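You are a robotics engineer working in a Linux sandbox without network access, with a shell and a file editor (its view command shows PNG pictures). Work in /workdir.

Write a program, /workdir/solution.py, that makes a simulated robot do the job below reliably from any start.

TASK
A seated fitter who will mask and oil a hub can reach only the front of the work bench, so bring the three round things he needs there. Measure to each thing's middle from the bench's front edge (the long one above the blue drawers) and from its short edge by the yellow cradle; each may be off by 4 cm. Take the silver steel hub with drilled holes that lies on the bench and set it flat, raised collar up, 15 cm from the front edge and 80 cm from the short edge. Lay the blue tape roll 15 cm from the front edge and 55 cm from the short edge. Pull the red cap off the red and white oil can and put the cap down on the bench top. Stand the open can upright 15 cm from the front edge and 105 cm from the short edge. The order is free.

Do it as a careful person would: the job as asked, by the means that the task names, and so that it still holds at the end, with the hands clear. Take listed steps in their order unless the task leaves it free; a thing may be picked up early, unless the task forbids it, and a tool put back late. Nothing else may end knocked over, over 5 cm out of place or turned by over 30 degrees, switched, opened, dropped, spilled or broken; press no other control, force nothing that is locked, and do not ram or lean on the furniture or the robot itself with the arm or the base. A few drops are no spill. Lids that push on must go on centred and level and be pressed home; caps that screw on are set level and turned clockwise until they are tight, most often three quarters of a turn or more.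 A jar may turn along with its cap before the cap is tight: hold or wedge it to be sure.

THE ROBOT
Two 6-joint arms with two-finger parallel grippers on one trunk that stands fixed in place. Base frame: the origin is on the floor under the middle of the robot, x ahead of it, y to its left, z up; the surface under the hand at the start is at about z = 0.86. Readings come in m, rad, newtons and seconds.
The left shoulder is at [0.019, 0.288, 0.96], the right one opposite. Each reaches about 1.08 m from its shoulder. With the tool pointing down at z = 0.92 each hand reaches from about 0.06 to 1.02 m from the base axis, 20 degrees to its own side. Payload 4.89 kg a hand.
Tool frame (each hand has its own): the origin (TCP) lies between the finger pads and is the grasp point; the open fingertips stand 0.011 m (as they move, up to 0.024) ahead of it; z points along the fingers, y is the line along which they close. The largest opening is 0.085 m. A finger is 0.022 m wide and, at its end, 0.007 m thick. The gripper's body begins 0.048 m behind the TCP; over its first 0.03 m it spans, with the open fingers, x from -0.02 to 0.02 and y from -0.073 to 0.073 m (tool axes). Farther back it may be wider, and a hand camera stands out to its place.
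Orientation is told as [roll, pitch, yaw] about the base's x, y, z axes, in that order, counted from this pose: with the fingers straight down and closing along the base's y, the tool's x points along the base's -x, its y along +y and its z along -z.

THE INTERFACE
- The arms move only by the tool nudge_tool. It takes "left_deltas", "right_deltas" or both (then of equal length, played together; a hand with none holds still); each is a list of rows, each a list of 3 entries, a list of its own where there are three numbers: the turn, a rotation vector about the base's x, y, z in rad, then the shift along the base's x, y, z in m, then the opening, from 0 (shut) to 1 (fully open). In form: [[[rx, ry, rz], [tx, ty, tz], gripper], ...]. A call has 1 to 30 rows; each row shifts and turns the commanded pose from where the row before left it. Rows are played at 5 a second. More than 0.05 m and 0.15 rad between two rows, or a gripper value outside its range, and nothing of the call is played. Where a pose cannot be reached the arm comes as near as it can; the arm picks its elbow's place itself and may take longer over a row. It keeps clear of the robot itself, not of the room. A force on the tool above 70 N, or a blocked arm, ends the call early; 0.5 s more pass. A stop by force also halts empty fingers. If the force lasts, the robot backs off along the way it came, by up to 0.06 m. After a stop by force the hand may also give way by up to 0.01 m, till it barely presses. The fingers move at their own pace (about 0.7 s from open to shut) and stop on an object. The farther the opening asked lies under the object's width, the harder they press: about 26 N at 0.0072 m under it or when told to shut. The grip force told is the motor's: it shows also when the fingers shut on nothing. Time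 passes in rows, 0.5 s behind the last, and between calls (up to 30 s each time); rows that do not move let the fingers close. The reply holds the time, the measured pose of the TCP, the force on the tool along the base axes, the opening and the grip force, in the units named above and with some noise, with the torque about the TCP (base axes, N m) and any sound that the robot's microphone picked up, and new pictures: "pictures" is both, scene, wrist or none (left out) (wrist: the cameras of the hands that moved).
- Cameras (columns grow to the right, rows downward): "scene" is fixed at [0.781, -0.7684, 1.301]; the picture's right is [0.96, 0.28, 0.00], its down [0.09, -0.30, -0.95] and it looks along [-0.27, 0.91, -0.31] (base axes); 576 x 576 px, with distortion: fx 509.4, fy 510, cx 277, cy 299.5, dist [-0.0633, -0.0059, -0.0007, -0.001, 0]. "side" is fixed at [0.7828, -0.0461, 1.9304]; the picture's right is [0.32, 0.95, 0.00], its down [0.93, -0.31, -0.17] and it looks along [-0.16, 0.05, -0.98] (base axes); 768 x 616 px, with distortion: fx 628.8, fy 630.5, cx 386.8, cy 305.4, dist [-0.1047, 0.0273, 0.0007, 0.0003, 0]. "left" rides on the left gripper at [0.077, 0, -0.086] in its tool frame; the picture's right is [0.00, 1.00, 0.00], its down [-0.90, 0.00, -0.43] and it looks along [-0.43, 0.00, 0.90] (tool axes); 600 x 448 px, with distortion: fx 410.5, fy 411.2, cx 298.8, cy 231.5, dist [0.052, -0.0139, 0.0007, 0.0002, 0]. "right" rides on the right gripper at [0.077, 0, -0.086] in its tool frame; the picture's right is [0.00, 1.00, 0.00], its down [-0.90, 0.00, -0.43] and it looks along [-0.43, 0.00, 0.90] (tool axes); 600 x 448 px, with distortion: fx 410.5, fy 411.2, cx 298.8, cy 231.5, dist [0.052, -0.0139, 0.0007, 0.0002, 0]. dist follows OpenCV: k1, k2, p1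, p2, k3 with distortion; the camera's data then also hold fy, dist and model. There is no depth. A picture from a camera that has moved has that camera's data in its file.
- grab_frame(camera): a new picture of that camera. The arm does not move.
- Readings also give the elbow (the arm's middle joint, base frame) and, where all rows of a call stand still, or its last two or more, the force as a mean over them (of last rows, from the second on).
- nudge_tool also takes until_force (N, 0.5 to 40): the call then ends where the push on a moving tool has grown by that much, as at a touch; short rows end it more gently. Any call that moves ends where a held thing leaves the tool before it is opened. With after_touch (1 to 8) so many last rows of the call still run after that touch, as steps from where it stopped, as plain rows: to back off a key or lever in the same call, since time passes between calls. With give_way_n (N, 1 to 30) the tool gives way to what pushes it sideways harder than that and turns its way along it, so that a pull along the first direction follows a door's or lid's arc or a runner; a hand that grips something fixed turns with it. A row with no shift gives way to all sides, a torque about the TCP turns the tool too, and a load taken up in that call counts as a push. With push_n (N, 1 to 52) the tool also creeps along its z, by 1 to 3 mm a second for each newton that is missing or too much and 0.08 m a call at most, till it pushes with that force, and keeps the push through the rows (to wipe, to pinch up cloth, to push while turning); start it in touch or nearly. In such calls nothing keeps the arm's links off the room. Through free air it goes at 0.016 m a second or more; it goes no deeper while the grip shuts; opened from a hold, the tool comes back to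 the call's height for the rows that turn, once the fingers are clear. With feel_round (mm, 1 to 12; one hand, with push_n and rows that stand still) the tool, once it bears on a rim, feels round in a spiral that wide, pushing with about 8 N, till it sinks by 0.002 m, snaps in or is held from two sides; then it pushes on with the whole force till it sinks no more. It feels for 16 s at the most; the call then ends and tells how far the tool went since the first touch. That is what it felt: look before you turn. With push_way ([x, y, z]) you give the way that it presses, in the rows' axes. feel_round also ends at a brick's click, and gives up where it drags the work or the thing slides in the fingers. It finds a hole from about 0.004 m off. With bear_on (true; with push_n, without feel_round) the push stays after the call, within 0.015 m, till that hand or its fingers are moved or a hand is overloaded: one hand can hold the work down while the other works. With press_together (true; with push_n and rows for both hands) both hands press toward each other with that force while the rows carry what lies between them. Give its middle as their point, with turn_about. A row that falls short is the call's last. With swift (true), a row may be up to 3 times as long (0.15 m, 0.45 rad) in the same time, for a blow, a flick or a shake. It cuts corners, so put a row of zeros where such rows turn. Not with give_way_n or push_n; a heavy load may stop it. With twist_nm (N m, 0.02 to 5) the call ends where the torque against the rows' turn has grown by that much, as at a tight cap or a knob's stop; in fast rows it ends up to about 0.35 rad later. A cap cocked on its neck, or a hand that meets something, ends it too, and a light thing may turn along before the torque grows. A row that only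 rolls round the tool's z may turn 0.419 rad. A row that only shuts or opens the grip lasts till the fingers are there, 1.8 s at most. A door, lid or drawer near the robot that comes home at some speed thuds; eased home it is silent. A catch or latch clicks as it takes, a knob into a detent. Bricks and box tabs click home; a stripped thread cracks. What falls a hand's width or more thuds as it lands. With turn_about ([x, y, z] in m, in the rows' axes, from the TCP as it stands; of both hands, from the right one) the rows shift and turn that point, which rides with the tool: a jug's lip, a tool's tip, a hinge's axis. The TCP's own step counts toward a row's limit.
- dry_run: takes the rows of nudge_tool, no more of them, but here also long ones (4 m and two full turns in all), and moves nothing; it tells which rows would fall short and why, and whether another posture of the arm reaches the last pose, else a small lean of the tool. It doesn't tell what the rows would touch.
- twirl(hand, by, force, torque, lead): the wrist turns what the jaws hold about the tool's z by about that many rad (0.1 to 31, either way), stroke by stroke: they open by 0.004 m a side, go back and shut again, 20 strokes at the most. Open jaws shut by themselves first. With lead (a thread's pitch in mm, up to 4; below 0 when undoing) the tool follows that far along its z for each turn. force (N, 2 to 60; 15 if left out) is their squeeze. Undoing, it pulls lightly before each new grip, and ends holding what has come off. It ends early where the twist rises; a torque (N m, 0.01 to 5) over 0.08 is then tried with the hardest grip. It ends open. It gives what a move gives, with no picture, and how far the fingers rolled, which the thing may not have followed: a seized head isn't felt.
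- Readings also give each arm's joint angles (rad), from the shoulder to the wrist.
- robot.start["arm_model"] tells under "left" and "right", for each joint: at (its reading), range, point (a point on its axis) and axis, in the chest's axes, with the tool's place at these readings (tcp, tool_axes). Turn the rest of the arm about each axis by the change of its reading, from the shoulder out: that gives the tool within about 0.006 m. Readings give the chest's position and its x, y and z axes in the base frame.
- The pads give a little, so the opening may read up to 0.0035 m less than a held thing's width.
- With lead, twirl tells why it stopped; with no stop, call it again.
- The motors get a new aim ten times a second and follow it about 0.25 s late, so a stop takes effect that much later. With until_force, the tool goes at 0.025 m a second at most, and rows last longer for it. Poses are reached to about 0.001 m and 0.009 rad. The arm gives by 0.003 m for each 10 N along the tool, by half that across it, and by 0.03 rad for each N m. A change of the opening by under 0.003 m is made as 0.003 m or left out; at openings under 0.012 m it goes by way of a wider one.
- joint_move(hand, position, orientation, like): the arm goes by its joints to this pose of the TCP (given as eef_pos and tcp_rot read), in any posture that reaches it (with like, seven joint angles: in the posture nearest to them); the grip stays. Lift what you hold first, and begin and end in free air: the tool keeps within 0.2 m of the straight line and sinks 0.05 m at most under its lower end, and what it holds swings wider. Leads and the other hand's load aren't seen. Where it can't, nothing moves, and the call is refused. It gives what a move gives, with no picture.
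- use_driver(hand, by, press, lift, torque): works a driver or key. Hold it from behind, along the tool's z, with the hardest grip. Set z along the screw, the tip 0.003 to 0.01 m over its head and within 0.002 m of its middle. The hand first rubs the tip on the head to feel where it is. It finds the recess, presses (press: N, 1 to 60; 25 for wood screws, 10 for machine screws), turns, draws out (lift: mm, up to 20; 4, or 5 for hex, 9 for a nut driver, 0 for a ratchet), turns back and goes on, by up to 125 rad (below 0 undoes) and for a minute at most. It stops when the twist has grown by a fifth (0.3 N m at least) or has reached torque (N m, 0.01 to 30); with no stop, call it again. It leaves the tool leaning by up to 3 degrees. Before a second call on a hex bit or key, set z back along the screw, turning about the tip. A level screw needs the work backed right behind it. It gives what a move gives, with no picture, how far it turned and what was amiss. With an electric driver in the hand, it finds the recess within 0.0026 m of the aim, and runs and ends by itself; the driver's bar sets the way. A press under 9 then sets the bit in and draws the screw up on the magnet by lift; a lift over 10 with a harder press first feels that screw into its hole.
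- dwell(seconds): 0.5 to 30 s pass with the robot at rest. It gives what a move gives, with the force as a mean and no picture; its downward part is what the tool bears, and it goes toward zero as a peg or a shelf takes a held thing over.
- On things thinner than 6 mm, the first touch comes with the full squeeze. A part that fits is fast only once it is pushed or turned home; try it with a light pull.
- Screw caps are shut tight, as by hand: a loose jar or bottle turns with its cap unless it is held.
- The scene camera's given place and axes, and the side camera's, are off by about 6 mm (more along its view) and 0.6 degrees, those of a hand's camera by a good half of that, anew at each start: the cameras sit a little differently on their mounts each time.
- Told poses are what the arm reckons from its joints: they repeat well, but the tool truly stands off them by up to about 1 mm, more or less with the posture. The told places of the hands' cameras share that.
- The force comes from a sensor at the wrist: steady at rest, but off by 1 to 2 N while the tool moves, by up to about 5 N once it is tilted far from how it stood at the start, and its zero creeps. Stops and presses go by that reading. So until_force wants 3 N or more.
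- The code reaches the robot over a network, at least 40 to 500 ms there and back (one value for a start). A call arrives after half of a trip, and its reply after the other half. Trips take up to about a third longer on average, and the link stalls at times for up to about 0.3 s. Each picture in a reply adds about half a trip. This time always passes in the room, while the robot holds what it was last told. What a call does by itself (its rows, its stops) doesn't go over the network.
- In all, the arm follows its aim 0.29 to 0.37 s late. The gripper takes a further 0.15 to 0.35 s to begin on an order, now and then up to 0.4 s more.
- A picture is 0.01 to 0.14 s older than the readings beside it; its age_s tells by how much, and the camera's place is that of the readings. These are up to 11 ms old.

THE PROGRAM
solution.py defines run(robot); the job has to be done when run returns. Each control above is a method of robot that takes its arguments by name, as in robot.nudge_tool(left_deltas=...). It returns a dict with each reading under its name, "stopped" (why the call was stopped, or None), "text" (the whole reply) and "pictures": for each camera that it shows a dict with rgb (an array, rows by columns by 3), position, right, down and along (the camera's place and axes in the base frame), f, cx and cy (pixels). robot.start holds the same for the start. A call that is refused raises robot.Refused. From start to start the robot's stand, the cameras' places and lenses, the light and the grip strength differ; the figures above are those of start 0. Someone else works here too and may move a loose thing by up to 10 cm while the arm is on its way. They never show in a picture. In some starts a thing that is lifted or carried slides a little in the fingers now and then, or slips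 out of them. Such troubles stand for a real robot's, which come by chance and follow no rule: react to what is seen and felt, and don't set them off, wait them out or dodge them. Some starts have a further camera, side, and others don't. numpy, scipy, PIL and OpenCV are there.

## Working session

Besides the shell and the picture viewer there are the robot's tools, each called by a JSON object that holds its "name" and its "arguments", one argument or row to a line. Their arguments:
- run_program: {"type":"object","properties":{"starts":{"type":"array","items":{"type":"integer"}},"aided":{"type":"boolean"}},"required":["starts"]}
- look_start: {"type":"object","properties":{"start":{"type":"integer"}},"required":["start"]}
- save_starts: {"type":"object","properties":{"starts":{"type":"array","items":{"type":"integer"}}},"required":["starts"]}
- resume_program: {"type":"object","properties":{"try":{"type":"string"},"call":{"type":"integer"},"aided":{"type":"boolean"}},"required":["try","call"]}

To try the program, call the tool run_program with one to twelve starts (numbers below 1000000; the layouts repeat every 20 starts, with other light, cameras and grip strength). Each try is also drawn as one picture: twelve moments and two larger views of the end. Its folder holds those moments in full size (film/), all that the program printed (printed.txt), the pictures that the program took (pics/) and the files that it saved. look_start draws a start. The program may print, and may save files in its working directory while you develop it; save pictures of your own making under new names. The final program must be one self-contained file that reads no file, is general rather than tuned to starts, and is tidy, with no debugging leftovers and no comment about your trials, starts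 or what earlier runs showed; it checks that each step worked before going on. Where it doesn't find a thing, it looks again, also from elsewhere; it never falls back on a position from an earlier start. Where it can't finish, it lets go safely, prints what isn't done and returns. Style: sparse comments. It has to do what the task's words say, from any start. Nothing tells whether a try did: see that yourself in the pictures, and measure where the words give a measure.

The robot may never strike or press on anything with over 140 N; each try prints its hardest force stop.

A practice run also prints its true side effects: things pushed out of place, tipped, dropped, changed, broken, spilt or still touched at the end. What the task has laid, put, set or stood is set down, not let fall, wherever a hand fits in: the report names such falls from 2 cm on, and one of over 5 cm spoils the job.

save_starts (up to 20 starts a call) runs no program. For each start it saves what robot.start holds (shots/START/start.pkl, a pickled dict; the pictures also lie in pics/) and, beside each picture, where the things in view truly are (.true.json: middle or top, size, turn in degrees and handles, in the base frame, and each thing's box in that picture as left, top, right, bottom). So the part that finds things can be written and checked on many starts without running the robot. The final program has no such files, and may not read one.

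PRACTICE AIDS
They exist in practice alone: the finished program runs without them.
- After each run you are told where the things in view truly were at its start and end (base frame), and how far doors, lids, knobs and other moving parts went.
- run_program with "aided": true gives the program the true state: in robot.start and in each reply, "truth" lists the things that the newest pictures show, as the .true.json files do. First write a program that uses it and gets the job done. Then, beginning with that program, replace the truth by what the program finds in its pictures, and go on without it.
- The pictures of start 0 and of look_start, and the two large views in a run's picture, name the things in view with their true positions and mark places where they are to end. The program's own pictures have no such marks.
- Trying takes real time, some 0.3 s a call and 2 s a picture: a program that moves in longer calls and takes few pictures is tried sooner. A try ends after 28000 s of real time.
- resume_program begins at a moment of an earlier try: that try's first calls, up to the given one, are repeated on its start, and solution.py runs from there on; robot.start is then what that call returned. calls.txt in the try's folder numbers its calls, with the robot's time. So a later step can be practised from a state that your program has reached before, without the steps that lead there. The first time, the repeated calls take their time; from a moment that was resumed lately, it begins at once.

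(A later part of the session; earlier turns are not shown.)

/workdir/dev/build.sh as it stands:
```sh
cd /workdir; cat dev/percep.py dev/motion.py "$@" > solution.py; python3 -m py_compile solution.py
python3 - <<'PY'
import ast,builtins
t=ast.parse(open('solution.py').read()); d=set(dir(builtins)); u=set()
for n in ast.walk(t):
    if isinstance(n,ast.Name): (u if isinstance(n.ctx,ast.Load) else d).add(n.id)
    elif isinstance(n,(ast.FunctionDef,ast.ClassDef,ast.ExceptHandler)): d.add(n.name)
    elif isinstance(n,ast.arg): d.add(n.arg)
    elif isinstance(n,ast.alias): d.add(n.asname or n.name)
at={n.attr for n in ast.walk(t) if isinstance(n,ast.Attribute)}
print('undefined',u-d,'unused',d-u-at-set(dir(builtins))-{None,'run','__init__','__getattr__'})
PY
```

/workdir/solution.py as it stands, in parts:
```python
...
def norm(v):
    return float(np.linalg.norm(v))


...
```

```bash
cd /workdir && grep -E "carry_hub|lower_hub" runs/014_start30/log.txt | tail -5 | cut -c1-190; sh dev/build.sh; wc solution.py; awk 'length>115' solution.py | wc -l; sed -n '/^class Setback/,/# The hub: too heavy/p' solution.py
```

```text
207 434.4 both<b<carry_hub  l [0.6496 0.0256 0.872] F[3.9 53.7 1.9] o0.0855/0 | r [0.6473 -0.1645 0.8714] F[4.9 -51.5 -3.2] o0.0855/1 
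208 435.4 steady_force<hub_forces<carry_hub  l [0.6494 0.0255 0.872] F[1.9 54.4 2.5] o0.0855/0 | r [0.6471 -0.1646 0.8714] F[4.0 -51.6 -3.6] o0.0855/1 
209 437.7 both<b<carry_hub  l [0.5717 0.0118 0.8721] F[5.4 58.8 2.8] o0.0855/0 | r [0.5696 -0.1785 0.8711] F[4.7 -55.7 -2.7] o0.0855/1 
210 438.7 steady_force<hub_forces<carry_hub  l [0.5706 0.0115 0.8721] F[6.1 57.2 2.4] o0.0855/0 | r [0.5688 -0.1787 0.8712] F[3.3 -55.9 -1.7] o0.0855/1 
211 439.8 steady_force<hub_forces<lower_hub  l [0.5703 0.0114 0.872] F[-0.1 58.7 4.5] o0.0855/1 | r [0.5686 -0.1788 0.8712] F[6.2 -55.5 -1.6] o0.0855/1 
undefined set() unused {'_'}
  954  4874 44266 solution.py
0
class Setback(Exception):
    """A step did not work out."""


def tool_axes(yaw, lean=0.0, spin=0.0):
    """Fingers down, spun about themselves, then leant towards the bearing yaw (degrees)."""
    return Rotation.from_euler("ZYZ", [yaw, -lean, spin], degrees=True).as_matrix() @ TOOL_DOWN


def tools_across(axis, yaw, lean, spins):
    """The tool's turns, least spun first, at which the fingers close square to the axis."""
    tools = [tool_axes(yaw, lean, spin) for spin in sorted(spins, key=abs)]
    return [tool for tool in tools if abs(tool[:, 1] @ axis) < 0.15]


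def lean_of(tool):
    return float(np.degrees(np.arccos(np.clip(-tool[2, 2], -1, 1))))


def eased(length):
    """Shares of a move that is so many full rows long, starting and ending slowly."""
    return np.diff(0.5 - 0.5 * np.cos(np.linspace(0, np.pi, int(np.pi / 2 * length) + 2)))


def gap_to_path(point, start, end):
    way = end - start
    share = np.clip((point - start) @ way / max(way @ way, 1e-9), 0, 1)
    return norm(point - start - share * way)


class Arm:
    def __init__(self, robot, side, readings):
        self.robot, self.side, self.readings = robot, side, readings
        start = robot.start
        self.base = np.array(start["arm_model"][side]["point"][0]) + start["chest position"]
        self.upright_joints = list(start[side + "_joint angles"])
        self.grip = 1.0
        picture = start["pictures"].get(side) or robot.grab_frame(camera=side)["pictures"][side]
        self.mount_error = find_mount_error(picture, self.position, self.tool, self.opening)
        rgb = np.asarray(picture["rgb"])
        grey = np.median(rgb[len(rgb) // 3:2 * len(rgb) // 3], axis=(0, 1))
        self.gains = np.array([0.97, 1.0, 1.02]) * grey.mean() / np.maximum(grey, 1)

    @property
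    def position(self):
        return np.array(self.readings[self.side + "_eef_pos"], float)

    @property
    def tool(self):
        return Rotation.from_euler("xyz", self.readings[self.side + "_tcp_rot"]).as_matrix() @ TOOL_DOWN

    @property
    def opening(self):
        return self.readings[self.side + "_opening"]

    @property
    def force(self):
        return np.array(self.readings[self.side + "_ft_force"], float)

    @property
    def wrist_flipped(self):
        return self.readings[self.side + "_joint angles"][5] * self.upright_joints[5] < 0

    def rows(self, shift, shares, turn=(0, 0, 0)):
        return [[(np.array(turn) * s).tolist(), (np.array(shift) * s).tolist(), self.grip] for s in shares]

    def play(self, rows, **options):
        for first in range(0, len(rows), 30):
            reply = self.robot.nudge_tool(**{self.side + "_deltas": rows[first:first + 30]}, **options)
            self.readings.update(reply)
            if reply["stopped"]:
                return False
        return True

    def move(self, position, tool=None, speed=0.045, **options):
        """A straight move, at most speed metres a row; tells whether it ran without a stop."""
        shift = np.asarray(position) - self.position
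        turn = np.zeros(3) if tool is None else Rotation.from_matrix(tool @ self.tool.T).as_rotvec()
        shares = eased(max(norm(shift) / speed, norm(turn) / 0.14))
        return self.play(self.rows(shift, shares, turn), **options)

    def go(self, position, tool=None, speed=0.045, **options):
        if not self.move(position, tool, speed, **options) or norm(self.position - position) > 0.012:
            raise Setback(f"the {self.side} hand did not get to {np.round(position, 2)}")

    def feel(self, position, force=4.0, speed=0.005):
        """Move until a touch that is still there on going on; tells whether there was one."""
        for _ in range(6):
            before = self.position
            if self.move(position, speed=speed, until_force=force):
                return False
            if norm(self.position - before) < 0.002:
                break
        return True

    def set_opening(self, width):
        self.grip = float(np.clip(width / FULL_OPENING, 0, 1))
        self.play(self.rows(np.zeros(3), np.zeros(3)))

    def holds(self, name):
        return self.grip == 0 and -0.008 < self.opening - GRIP_WIDTH[name] < 0.006

    def shut_on(self, name):
        self.set_opening(0)
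        if not self.holds(name):
            raise Setback(f"the fingers missed the {name}")

    def carry(self, name, *waypoints, speed=0.02):
        shifts = np.diff([self.position, *waypoints], axis=0)
        rows = [row for shift in shifts for row in self.rows(shift, eased(norm(shift) / speed))]
        if not self.play(rows) or not self.holds(name):
            raise Setback(f"the {name} slipped or met something")

    def steady_force(self):
        self.readings.update(self.robot.dwell(seconds=0.5))
        return self.force

    def look(self):
        picture = self.robot.grab_frame(camera=self.side)["pictures"][self.side]
        return View(picture, self.position, self.tool, self.opening, self.mount_error, self.gains)

    def stretch(self, position, lean=0.0):
        """The span of upper arm and forearm for this place, the tool leaning outwards."""
        s, c = np.sin(np.radians(lean)), np.cos(np.radians(lean))
        offset = np.asarray(position) - self.base
        out = np.sqrt(max(offset[:2] @ offset[:2] - WRIST_OFFSET ** 2, 0))
        return np.hypot(out - HAND_LENGTH * s - WRIST_LINK * c, offset[2] + HAND_LENGTH * c - WRIST_LINK * s)

    def within_reach(self, position, lean=0.0):
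        position = np.array(position, float)
        inwards = np.append(self.base[:2] - position[:2], 0)
        for share in np.arange(0, 0.6, 0.005):
            if self.stretch(position + share * inwards, lean) < MAX_STRETCH:
                break
        return position + share * inwards

    def facing(self, xy):
        return bearing(xy[:2] - self.base[:2])

    def change_posture(self, position, tool, joints):
        angles = Rotation.from_matrix(tool @ TOOL_DOWN.T).as_euler("xyz")
        self.readings.update(self.robot.joint_move(
            hand=self.side, position=np.asarray(position).tolist(), orientation=angles.tolist(), like=joints))
        if norm(self.position - position) > 0.012:
            raise Setback(f"the {self.side} arm did not change its posture")


class Job:
    def __init__(self, robot):
        self.robot = robot
        self.readings = dict(robot.start)
        self.left = Arm(robot, "left", self.readings)
        self.right = Arm(robot, "right", self.readings)
        self.arms = (self.left, self.right)
        self.bench_z = NOMINAL_BENCH_Z
        self.goal, self.place = {}, {}
        self.capped, self.cap_put_down, self.cap_axis = True, False, UP
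        self.hub_lifts_failed = 0

    def above(self, xy, height):
        return np.array([xy[0], xy[1], self.bench_z + height])

    # Getting about

    def rise(self, arm):
        if arm.position[2] < self.bench_z + 0.065:
            arm.move(self.above(arm.position, 0.075))
        if arm.position[2] < self.bench_z + TRAVEL_HEIGHT - 0.01:
            arm.move(arm.within_reach(self.above(arm.position, TRAVEL_HEIGHT), lean_of(arm.tool)))

    def park(self, arm):
        self.rise(arm)
        if arm.wrist_flipped:
            turning_place = self.turning_place(arm)
            arm.go(turning_place)
            arm.change_posture(turning_place, TOOL_DOWN, arm.upright_joints)
        home = self.above(arm.base[:2] * [1, 0.85] + [0.38, 0], 0.34)
        if norm(arm.position - home) > 0.02:
            arm.go(home, TOOL_DOWN)

    def turning_place(self, arm):
        return self.above(arm.base[:2] * [1, 0.7] + [0.52, 0], 0.36)

    def travel(self, arm, position, tool, **options):
        """Go over the tops of the things on the bench, then down to the position."""
        turned = Rotation.from_matrix(tool @ arm.tool.T).magnitude() > 0.3
        if turned or norm((arm.position - position)[:2]) > 0.03:
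            self.rise(arm)
            if position[2] < self.bench_z + TRAVEL_HEIGHT:
                arm.go(arm.within_reach(self.above(position, TRAVEL_HEIGHT), lean_of(tool)), tool)
        arm.go(position, tool, **options)

    def nearer_arm(self, xy):
        arm, other = sorted(self.arms, key=lambda a: norm(xy - a.base[:2]))
        self.park(other)
        return arm

    def hand_room(self, position, tool):
        """The least gap between the open hand and the standing can."""
        middles = position + HAND_BALLS[:, :3] @ tool.T
        gaps = [norm(middle[:2] - self.place.get("can", self.goal["can"])) - radius - RADIUS["can"]
                for middle, radius in zip(middles, HAND_BALLS[:, 3])
                if middle[2] - radius < self.bench_z + HEIGHT["can"]]
        return min(gaps)

    def route(self, name, start, goal):
        """Waypoints that keep a carried thing off the other things."""
        radius = RADIUS[name] + (0.03 if name == "hub" else 0.015)
        others = [(xy, min(radius + RADIUS[other], norm(xy - start) - 0.003, norm(xy - goal) - 0.003))
                  for other, xy in self.place.items() if other != name]
        aside = heading(bearing(goal - start) + 90)
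        detours = [[start + share * (goal - start) + side * offset * aside, goal]
                   for offset in (0.03, 0.06, 0.09, 0.12) for share in (0.5, 0.25, 0.75, 0) for side in (1, -1)]
        for points in [[goal]] + detours:
            legs = list(zip([start] + points, points))
            if all(gap_to_path(xy, a, b) >= room for xy, room in others for a, b in legs):
                return points
        raise Setback(f"there is no free way for the {name}")

    # Looking

    def measure_bench(self):
        x = self.left.base[0] + 0.44
        for forward, outward in ((0, 0.18), (-0.1, 0.3), (0.1, 0.3), (-0.05, 0.05), (0, 0.42)):
            self.travel(self.right, self.above([x + forward, self.right.base[1] + 0.12], 0.39), TOOL_DOWN)
            self.travel(self.left, self.above([x + forward, self.left.base[1] + outward], 0.39), TOOL_DOWN)
            views = self.left.look(), self.right.look()
            if self.read_edges(*views):
                self.touch_bench()
                if self.read_edges(*views):
                    return
        raise Setback("the bench's corner was not found")

    def read_edges(self, corner_view, other_view):
        pieces = [find_edge(view, self.bench_z, view.position[:2], 180, (-0.3, 0.2), 20)
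                  for view in (corner_view, other_view)]
        if any(piece is None for piece in pieces):
            return False
        near, far = (piece.mean(axis=0) for piece in pieces)
        lengthwise = bearing(near - far)
        along, inwards = heading(lengthwise), heading(lengthwise - 90)
        if np.abs((np.vstack(pieces) - near) @ inwards).max() > 0.015:
            return False
        short = find_edge(corner_view, self.bench_z, near, lengthwise, (-0.25, -0.01), 2)
        if short is None:
            return False
        corner = near + along * ((short.mean(axis=0) - near) @ along)
        self.goal = {name: corner + FROM_FRONT * inwards - d * along for name, d in FROM_SHORT.items()}
        return True

    def touch_bench(self):
        arm = self.left
        self.travel(arm, self.above(self.goal["tape"], 0.06), TOOL_DOWN)
        if not arm.feel(self.above(arm.position, -0.04)):
            raise Setback("the bench top was not felt")
        self.bench_z = arm.position[2] - FINGERTIP

    def detect(self, name, view):
        if name == "tape":
            return find_tape(view, self.bench_z)
        if name == "hub":
            return find_hub([view], self.bench_z)
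        return self.detect_can(view) if name == "can" else self.detect_cap(view)

    def detect_can(self, view):
        foot, top = find_can_foot(view, self.bench_z), find_seated_cap(view, self.bench_z)[0]
        if foot is None:
            return top if self.capped else None
        # A cap that slipped may have fallen back onto the can.
        if top is not None and norm(top - foot) < RADIUS["can"]:
            self.capped = True
        return foot

    def detect_cap(self, view):
        if "can" in self.place:
            view.hide(cylinder(self.above(self.place["can"], 0.075), UP, RADIUS["can"] + 0.004, 0.15))
        xy, self.cap_axis = find_loose_cap(view, self.bench_z)
        return xy

    def search(self, name):
        """Look where the thing was last seen, else behind its goal, then round about."""
        expected = self.place.get(name)
        if expected is None:
            expected = self.goal.get(name, self.goal["can"]) + [0.22, 0]
        for offset in ((0, 0), (0.08, 0.12), (0.08, -0.12), (-0.12, 0), (0.2, 0),
                       (0, 0.3), (0, -0.3), (0.2, 0.3), (0.2, -0.3), (0, 0.6), (0, -0.6)):
            spot = np.clip(expected + offset, [0.5, -0.7], [1.0, 0.6])
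            arm = self.nearer_arm(spot)
            self.rise(arm)
            arm.grip = 1.0
            # The cap is sought from more nearly above, as the can may hide it.
            lean, back = (12, 0.22) if spot[0] > 0.75 else (0, 0.07 if name == "cap" else 0.14)
            stand = [max(spot[0] - back, 0.42), spot[1]]
            self.travel(arm, arm.within_reach(self.above(stand, 0.29)), tool_axes(0, lean))
            xy = self.detect(name, arm.look())
            if xy is not None:
                self.place[name] = xy
                return xy
        self.place.pop(name, None)
        raise Setback(f"the {name} was not found")

    # One hand from above

    def choose_tool(self, arm, name, xy):
        """Lean as far as the reach needs; take the cap across its round side, clear of the can."""
        position, yaw = self.above(xy, GRIP_HEIGHT[name]), arm.facing(self.place[name])
        lean = next((a for a in (0, 8, 16, 24) if arm.stretch(position + 0.05 * UP, a) < MAX_STRETCH - 0.01), 30)
        if name != "cap":
            return tool_axes(yaw, lean)
        return max(tools_across(self.cap_axis, yaw, lean, range(-135, 136, 15)),
                   key=lambda tool: min(self.hand_room(position, tool), 0.03))

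    def reach_down(self, arm, name, aside=0.0):
        """Hover until the picture agrees with the aim, then feel down to the height of the grip."""
        for _ in range(6):
            xy = self.place[name]
            offset = aside * heading(arm.facing(xy) + 90)
            self.travel(arm, self.above(xy + offset, GRIP_HEIGHT[name] + 0.05),
                        self.choose_tool(arm, name, xy + offset), until_force=8)
            seen = self.detect(name, arm.look())
            if seen is None:
                raise Setback(f"the {name} is no longer under the hand")
            self.place[name] = seen
            if norm(seen - xy) < 0.006:
                self.feel_down(arm, name, self.above(seen + offset, GRIP_HEIGHT[name]))
                return
        raise Setback(f"the {name} does not keep its place")

    def feel_down(self, arm, name, target):
        if arm.feel(target, 5) and arm.position[2] > target[2] + 0.004:
            raise Setback(f"the fingers met something above the {name}")

    def set_down(self, arm, name):
        arm.feel(self.above(arm.position, GRIP_HEIGHT[name] - 0.012), speed=0.003)

    def take_to(self, arm, name, goal):
        """Grip what is between the fingers, carry it just above the bench and set it down."""
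        offset = arm.position[:2] - self.place[name]
        route = self.route(name, self.place[name], goal)
        arm.shut_on(name)
        arm.carry(name, arm.position + LIFT * UP, speed=0.008)
        arm.carry(name, *(self.above(xy + offset, GRIP_HEIGHT[name] + LIFT) for xy in route))
        self.set_down(arm, name)
        arm.set_opening(GRIP_WIDTH[name] + 0.03)
        self.place[name] = goal

    def move_tape(self):
        self.park(self.right)
        self.left.grip = 0.65
        self.reach_down(self.left, "tape", TAPE_WALL_RADIUS)
        self.take_to(self.left, "tape", self.goal["tape"])

    def lane_room(self, xy):
        """How far the cap at this place stays off the ways of the hub and the tape."""
        return min(gap_to_path(xy, self.place.get(name, self.goal[name]), self.goal[name]) - RADIUS[name] - 0.095
                   for name in ("hub", "tape"))

    def move_cap(self):
        """Take the cap up from where it fell and put it down out of the way."""
        start = self.place["cap"]
        arm = self.nearer_arm(start)

        def room(xy, tool):
            return min(self.hand_room(self.above(p, GRIP_HEIGHT["cap"]), tool) for p in np.linspace(start, xy, 12))

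        cleared_strip = self.goal["can"] + [0.1, 0], self.goal["tape"] + [0.1, 0]
        if gap_to_path(start, *cleared_strip) > 0.2 or room(start, self.choose_tool(arm, "cap", start)) < 0.005:
            print("The cap fell where no hand fits in safely; it stays there on the bench top.")
        else:
            arm.grip = 1.0
            self.reach_down(arm, "cap")
            start = self.place["cap"]
            spots = [xy for xy in self.cap_spots(arm, GRIP_HEIGHT["cap"] + LIFT, lean_of(arm.tool))
                     if room(xy, arm.tool) > min(room(start, arm.tool), 0.02) - 0.002]
            self.take_to(arm, "cap", max([start] + spots, key=lambda xy: min(self.lane_room(xy), 0)))
        self.cap_put_down = True

    def cap_spots(self, arm, height, lean):
        """Places behind the can in this hand's reach, the nearest first."""
        spots = [self.goal["can"] + distance * heading(angle)
                 for distance in (0.14, 0.16, 0.19) for angle in range(0, 91, 5)]
        return [xy for xy in spots if arm.stretch(self.above(xy, height), lean) < MAX_STRETCH + 0.005]

    # The can: the right hand holds its body from the side, the left takes the cap

    def level_hand(self):
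        arm = self.right
        self.park(self.left)
        self.rise(arm)
        arm.grip = 1.0
        arm.go(self.turning_place(arm), TOOL_DOWN)
        arm.change_posture(self.turning_place(arm), tool_axes(SIDE_YAW, 85, 180), SIDE_JOINTS)

    def grip_can(self, stage=0):
        """Close in by stages, looking at each. Gives the force on the empty hand."""
        arm, forwards, nearest = self.right, heading(SIDE_YAW), SIDE_STAGES[-1][0]
        for _ in range(14):
            xy = self.place["can"]
            stand_off, tolerance = SIDE_STAGES[stage]
            extra = max(min(stand_off, xy[0] - SIDE_NEAREST_X) - nearest, 0)
            target = self.above(xy - (nearest + extra) * forwards, GRIP_HEIGHT["can"] + 0.42 * extra)
            if arm.position[2] > target[2] + 0.1:
                arm.go([*target[:2], arm.position[2]])
            ahead = (arm.position - target)[:2] @ forwards
            if ahead > 0.01:
                arm.go(arm.position - ahead * np.append(forwards, 0), speed=0.02)
            arm.go(target, tool_axes(SIDE_YAW, 85, 180), 0.03)
            seen = self.detect("can", arm.look())
            if seen is None:
                raise Setback("the can is no longer in front of the hand")
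            self.place["can"] = seen
            stage = stage + 1 if norm(seen - xy) < tolerance else min(stage, 1)
            if stage == len(SIDE_STAGES):
                break
        else:
            raise Setback("the can does not keep its place")
        target = self.above(self.place["can"] + CAN_GRIP_DEPTH * forwards, GRIP_HEIGHT["can"])
        if arm.feel(target) and norm(arm.position - target) > 0.005:
            raise Setback("the fingers met something on the way to the can")
        empty = arm.steady_force()
        arm.shut_on("can")
        return empty

    def carry_can(self, empty):
        """Carry the can slowly, weighing it on the way; tells whether it stayed in the hand."""
        arm, depth = self.right, CAN_GRIP_DEPTH * heading(SIDE_YAW)
        route = self.route("can", self.place["can"], self.goal["can"])
        arm.carry("can", arm.position + LIFT * UP, speed=0.006)
        for _ in range(30):
            self.place["can"] = arm.position[:2] - depth
            load = empty - arm.steady_force()
            if load[2] < 0.5 * CAN_WEIGHT or norm(load[:2]) > 4 or not arm.holds("can"):
                return False
            if norm(route[0] - self.place["can"]) < 0.004:
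                route = route[1:]
                if not route:
                    return True
            way = route[0] - self.place["can"]
            stop = arm.position[:2] + way / np.ceil(norm(way) / 0.07)
            arm.move(self.above(stop, GRIP_HEIGHT["can"] + LIFT), speed=0.005, until_force=3)
        return False

    def pull_cap(self):
        arm, xy, lifted = self.left, self.place["can"], CAP_PULL_HEIGHT + CAP_LIFT
        yaw, axis, sighted = arm.facing(xy), UP, False
        spot = max(self.cap_spots(arm, lifted, CAP_LEAN), key=lambda xy: min(self.lane_room(xy), 0))
        arm.grip = 1.0
        for height, back in ((TRAVEL_HEIGHT, 0.05), (lifted, 0.0)):
            tool = tools_across(axis, yaw, CAP_LEAN, range(-135, 46, 15))[0]
            self.travel(arm, self.above(xy - back * heading(yaw), height), tool)
            seen, axis = find_seated_cap(arm.look(), self.bench_z)
            if seen is not None and norm(seen - self.place["can"]) < RADIUS["can"]:
                xy, sighted = seen, True
        if not sighted:
            raise Setback("the cap is not over the holding hand")
        self.feel_down(arm, "cap", self.above(xy, CAP_PULL_HEIGHT))
        empty = arm.steady_force()[2]
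        arm.shut_on("cap")
        arm.move(arm.position + 0.012 * UP, speed=0.003)
        if empty - arm.force[2] > 0.8 * CAN_WEIGHT:
            raise Setback("the cap did not come off")
        self.capped, self.place["cap"] = False, spot
        arm.carry("cap", self.above(xy, lifted), self.above(spot, lifted),
                  self.above(spot, GRIP_HEIGHT["cap"] + LIFT), speed=0.025)
        self.set_down(arm, "cap")
        self.cap_put_down = arm.holds("cap")
        arm.set_opening(FULL_OPENING)

    def move_can(self):
        self.level_hand()
        empty = self.grip_can()
        for _ in range(MAX_REGRIPS):
            if norm(self.place["can"] - self.goal["can"]) < 0.012:
                break
            arrived = self.carry_can(empty)
            self.set_down(self.right, "can")
            if not arrived:
                print("The can slid down in the fingers; gripping it anew.")
                self.right.set_opening(FULL_OPENING)
                empty = self.grip_can(len(SIDE_STAGES) - 1)
        else:
            raise Setback("the can keeps sliding")
        if self.capped:
            self.pull_cap()
            self.park(self.left)
        self.let_go(self.right)

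    # The hub: too heavy for one grip, so both hands press on its rim
```

```bash
cd /workdir && python3 - <<'E'
import glob,re,numpy as np
out=[]
for f in sorted(glob.glob('runs/0[01]*/log.txt')):
    F=[]
    for l in open(f):
        if 'carry_hub' in l:
            v=[np.array(x.split(),float) for x in re.findall(r'F\[([^]]*)\]',l)]
            F.append((max(np.linalg.norm(x) for x in v),(v[0][1]-v[1][1])/2))
    if F: F=np.array(F); out.append('%s:%.0f/%.0f'%(f[6:-8].replace('_start','.'),F[:,1].min(),F[:,0].max()))
print(' '.join(out))
E
sed -n '/# The hub: too heavy/,$p' solution.py
```

```text
07.0:45/59 07.15:45/59 07.25:46/59 07.4:45/58 08.0:48/62 08.25:46/59 09.11:45/59 09.13:44/59 09.14:44/59 09.16:45/59 09.3:45/58 09.6:45/59 09.8:46/61 10.10:47/58 10.12:46/58 10.17:45/57 10.19:46/59 10.5:48/61 10.7:44/58 10.9:46/60 11.17:45/58 11.18:46/59 11.21:45/58 11.22:48/62 11.5:45/58 11.9:46/58 12.17:44/58 12.9:46/58 13.20:44/59 13.21:47/59 13.22:45/58 13.23:44/59 13.24:46/57 13.26:45/61 13.27:46/58 13.28:48/63 14.29:0/58 14.30:-0/59
    # The hub: too heavy for one grip, so both hands press on its rim

    def both(self, left_shift, right_shift, speed, **options):
        shares = eased(min(max(norm(left_shift), norm(right_shift)) / speed, 19))
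        reply = self.robot.nudge_tool(left_deltas=self.left.rows(left_shift, shares),
                                      right_deltas=self.right.rows(right_shift, shares), **options)
        self.readings.update(reply)
        return not reply["stopped"]

    def beside_hub(self, distance, height):
        return [self.above(self.place["hub"] + [0, side * distance], height) for side in (1, -1)]

    def both_beside_hub(self, distance, height, speed, **options):
        shifts = [p - arm.position for arm, p in zip(self.arms, self.beside_hub(distance, height))]
        return self.both(*shifts, speed, **options)

    def hub_in_reach(self, margin=0.0):
        places = self.beside_hub(HUB_STAND_OFF, HUB_HOVER)
        return all(arm.stretch(p) < MAX_STRETCH - margin for arm, p in zip(self.arms, places))

    def draw_hub_closer(self):
        """Hook the shut fingers into the bore and draw the hub to where both hands reach it."""
        arm = self.nearer_arm(self.place["hub"])
        arm.grip = 0.0
        self.reach_down(arm, "hub")
        way = self.route("hub", self.place["hub"], self.goal["hub"])[0] - self.place["hub"]
        for _ in range(20):
            if not self.hub_in_reach(0.03):
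                self.place["hub"] = self.place["hub"] + 0.01 * way / norm(way)
        arm.move(self.above(self.place["hub"], GRIP_HEIGHT["hub"]), speed=0.005, until_force=40)
        arm.move(arm.position - 0.006 * np.append(way / norm(way), 0))
        self.search("hub")

    def flank_hub(self):
        for arm, position in zip(self.arms, self.beside_hub(0.2, TRAVEL_HEIGHT)):
            self.park(arm)
            arm.grip = 1.0
        for arm, position in zip(self.arms, self.beside_hub(0.16, TRAVEL_HEIGHT)):
            arm.go(arm.within_reach(position), tool_axes(-90))
        for _ in range(5):
            xy = self.place["hub"]
            if not self.hub_in_reach() or not self.both_beside_hub(HUB_STAND_OFF, HUB_HOVER, 0.035):
                raise Setback("the hands did not get to the hub")
            seen = find_hub([arm.look() for arm in self.arms], self.bench_z)
            if seen is None:
                raise Setback("the hub is no longer between the hands")
            self.place["hub"] = seen
            if norm(seen - xy) < 0.008:
                break
        else:
            raise Setback("the hub does not keep its place")
        for _ in range(3):
            if self.both_beside_hub(HUB_STAND_OFF, HUB_HOLD_HEIGHT + 0.001, 0.005, until_force=5):
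                return
        raise Setback("the fingers met something beside the hub")

    def hub_forces(self, empty):
        """The squeeze between the hands and the weight that they bear."""
        left, right = np.array([self.left.steady_force(), self.right.force]) - empty
        return (left[1] - right[1]) / 2, -(left[2] + right[2])

    def move_hub(self):
        if not self.hub_in_reach(0.005):
            self.draw_hub_closer()
        self.flank_hub()
        route = self.route("hub", self.place["hub"], self.goal["hub"])
        empty = np.array([self.left.steady_force(), self.right.force])
        inwards, pressed = np.array([0.0, -1.0, 0.0]), 0.004
        try:
            self.both_beside_hub(RADIUS["hub"] - pressed, HUB_HOLD_HEIGHT, 0.004)
            for _ in range(4):
                missing = HUB_SQUEEZE - self.hub_forces(empty)[0]
                step = min(missing * 0.0003, 0.01, 0.022 - pressed)
                if missing < 4:
                    break
                self.both(step * inwards, -step * inwards, 0.003)
                pressed += step
            else:
                raise Setback("the hands found no hold on the hub's rim")
            self.carry_hub(route, empty)
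        finally:
            self.lower_hub(empty)
            self.both(-(pressed + 0.015) * inwards, (pressed + 0.015) * inwards, 0.006)
            self.both(0.07 * UP, 0.07 * UP, 0.03)

    def carry_hub(self, route, empty):
        lifting = self.hub_lifts_failed < 3
        if lifting:
            self.both((LIFT + HUB_SAG) * UP, (LIFT + HUB_SAG) * UP, 0.004)
        for xy in route:
            start = self.place["hub"]
            for stop in np.linspace(start, xy, int(norm(xy - start) / 0.1) + 2):
                shift = np.append(stop - (self.left.position + self.right.position)[:2] / 2, 0)
                arrived = norm(shift) < 0.005 or self.both(shift, shift, 0.016)
                self.place["hub"] = (self.left.position + self.right.position)[:2] / 2
                squeeze, weight = self.hub_forces(empty)
                if not arrived or squeeze < 0.5 * HUB_SQUEEZE or (lifting and weight < 0.8 * HUB_WEIGHT):
                    self.hub_lifts_failed += 1
                    raise Setback("the hub slipped or met something")

    def lower_hub(self, empty):
        for _ in range(5):
            weight = self.hub_forces(empty)[1]
            if weight < 5:
                return
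            height = min(arm.position[2] for arm in self.arms) - self.bench_z - HUB_HOLD_HEIGHT
            down = -(max(height, 0) + HUB_SAG * weight / HUB_WEIGHT) * UP
            self.both(down, down, 0.003, until_force=float(np.clip(weight / 2, 4, 14)))

    # The whole job

    def let_go(self, arm):
        """Set down whatever the hand holds, open it and draw it clear."""
        if arm.grip == 0:
            arm.set_opening(0)
        if arm.grip == 0 and arm.opening > 0.005:
            self.set_down(arm, "can" if arm.wrist_flipped else "tape")
            arm.set_opening(arm.opening + 0.03)
        if arm.wrist_flipped and arm.position[2] < self.bench_z + TRAVEL_HEIGHT - 0.01:
            back = np.clip(arm.position[0] - SIDE_NEAREST_X, 0, 0.08)
            arm.move(arm.position - back * np.append(heading(SIDE_YAW), 0), speed=0.015)
        self.park(arm)

    def clear_hands(self):
        for arm in self.arms:
            try:
                self.let_go(arm)
            except (Setback, self.robot.Refused) as trouble:
                print(f"While clearing the hands: {trouble}")

    def looks_done(self, name):
        if name == "cap":
            self.search("cap")
            return self.cap_put_down
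        in_place = np.abs(self.search(name) - self.goal[name]).max() < NEAR_ENOUGH
        return in_place and not (name == "can" and self.capped)

    def work(self, open_items):
        """Go over the things until a whole round of fresh looks finds nothing left to do."""
        self.measure_bench()
        for name in ("can", "hub"):
            try:
                self.search(name)
            except Setback as trouble:
                print(f"At the first look {trouble}")
        steps = {"tape": self.move_tape, "can": self.move_can, "cap": self.move_cap, "hub": self.move_hub}
        tries = dict.fromkeys(steps, 0)
        for _ in range(4):
            tries_before = dict(tries)
            for name, step in steps.items():
                open_items.add(name)
                while tries[name] < MAX_TRIES and not (name == "cap" and self.capped):
                    try:
                        if self.looks_done(name):
                            open_items.remove(name)
                            break
                        step()
                    except (Setback, self.robot.Refused) as trouble:
                        print(f"Setback: {trouble}")
                        self.clear_hands()
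                    tries[name] += 1
            if tries == tries_before:
                return


def run(robot):
    job = Job(robot)
    open_items = set(RADIUS)
    try:
        job.work(open_items)
    except (Setback, robot.Refused) as trouble:
        print(f"Gave up: {trouble}")
    finally:
        job.clear_hands()
    print("Not done: " + ", ".join(sorted(open_items)) if open_items else "All done.")
```

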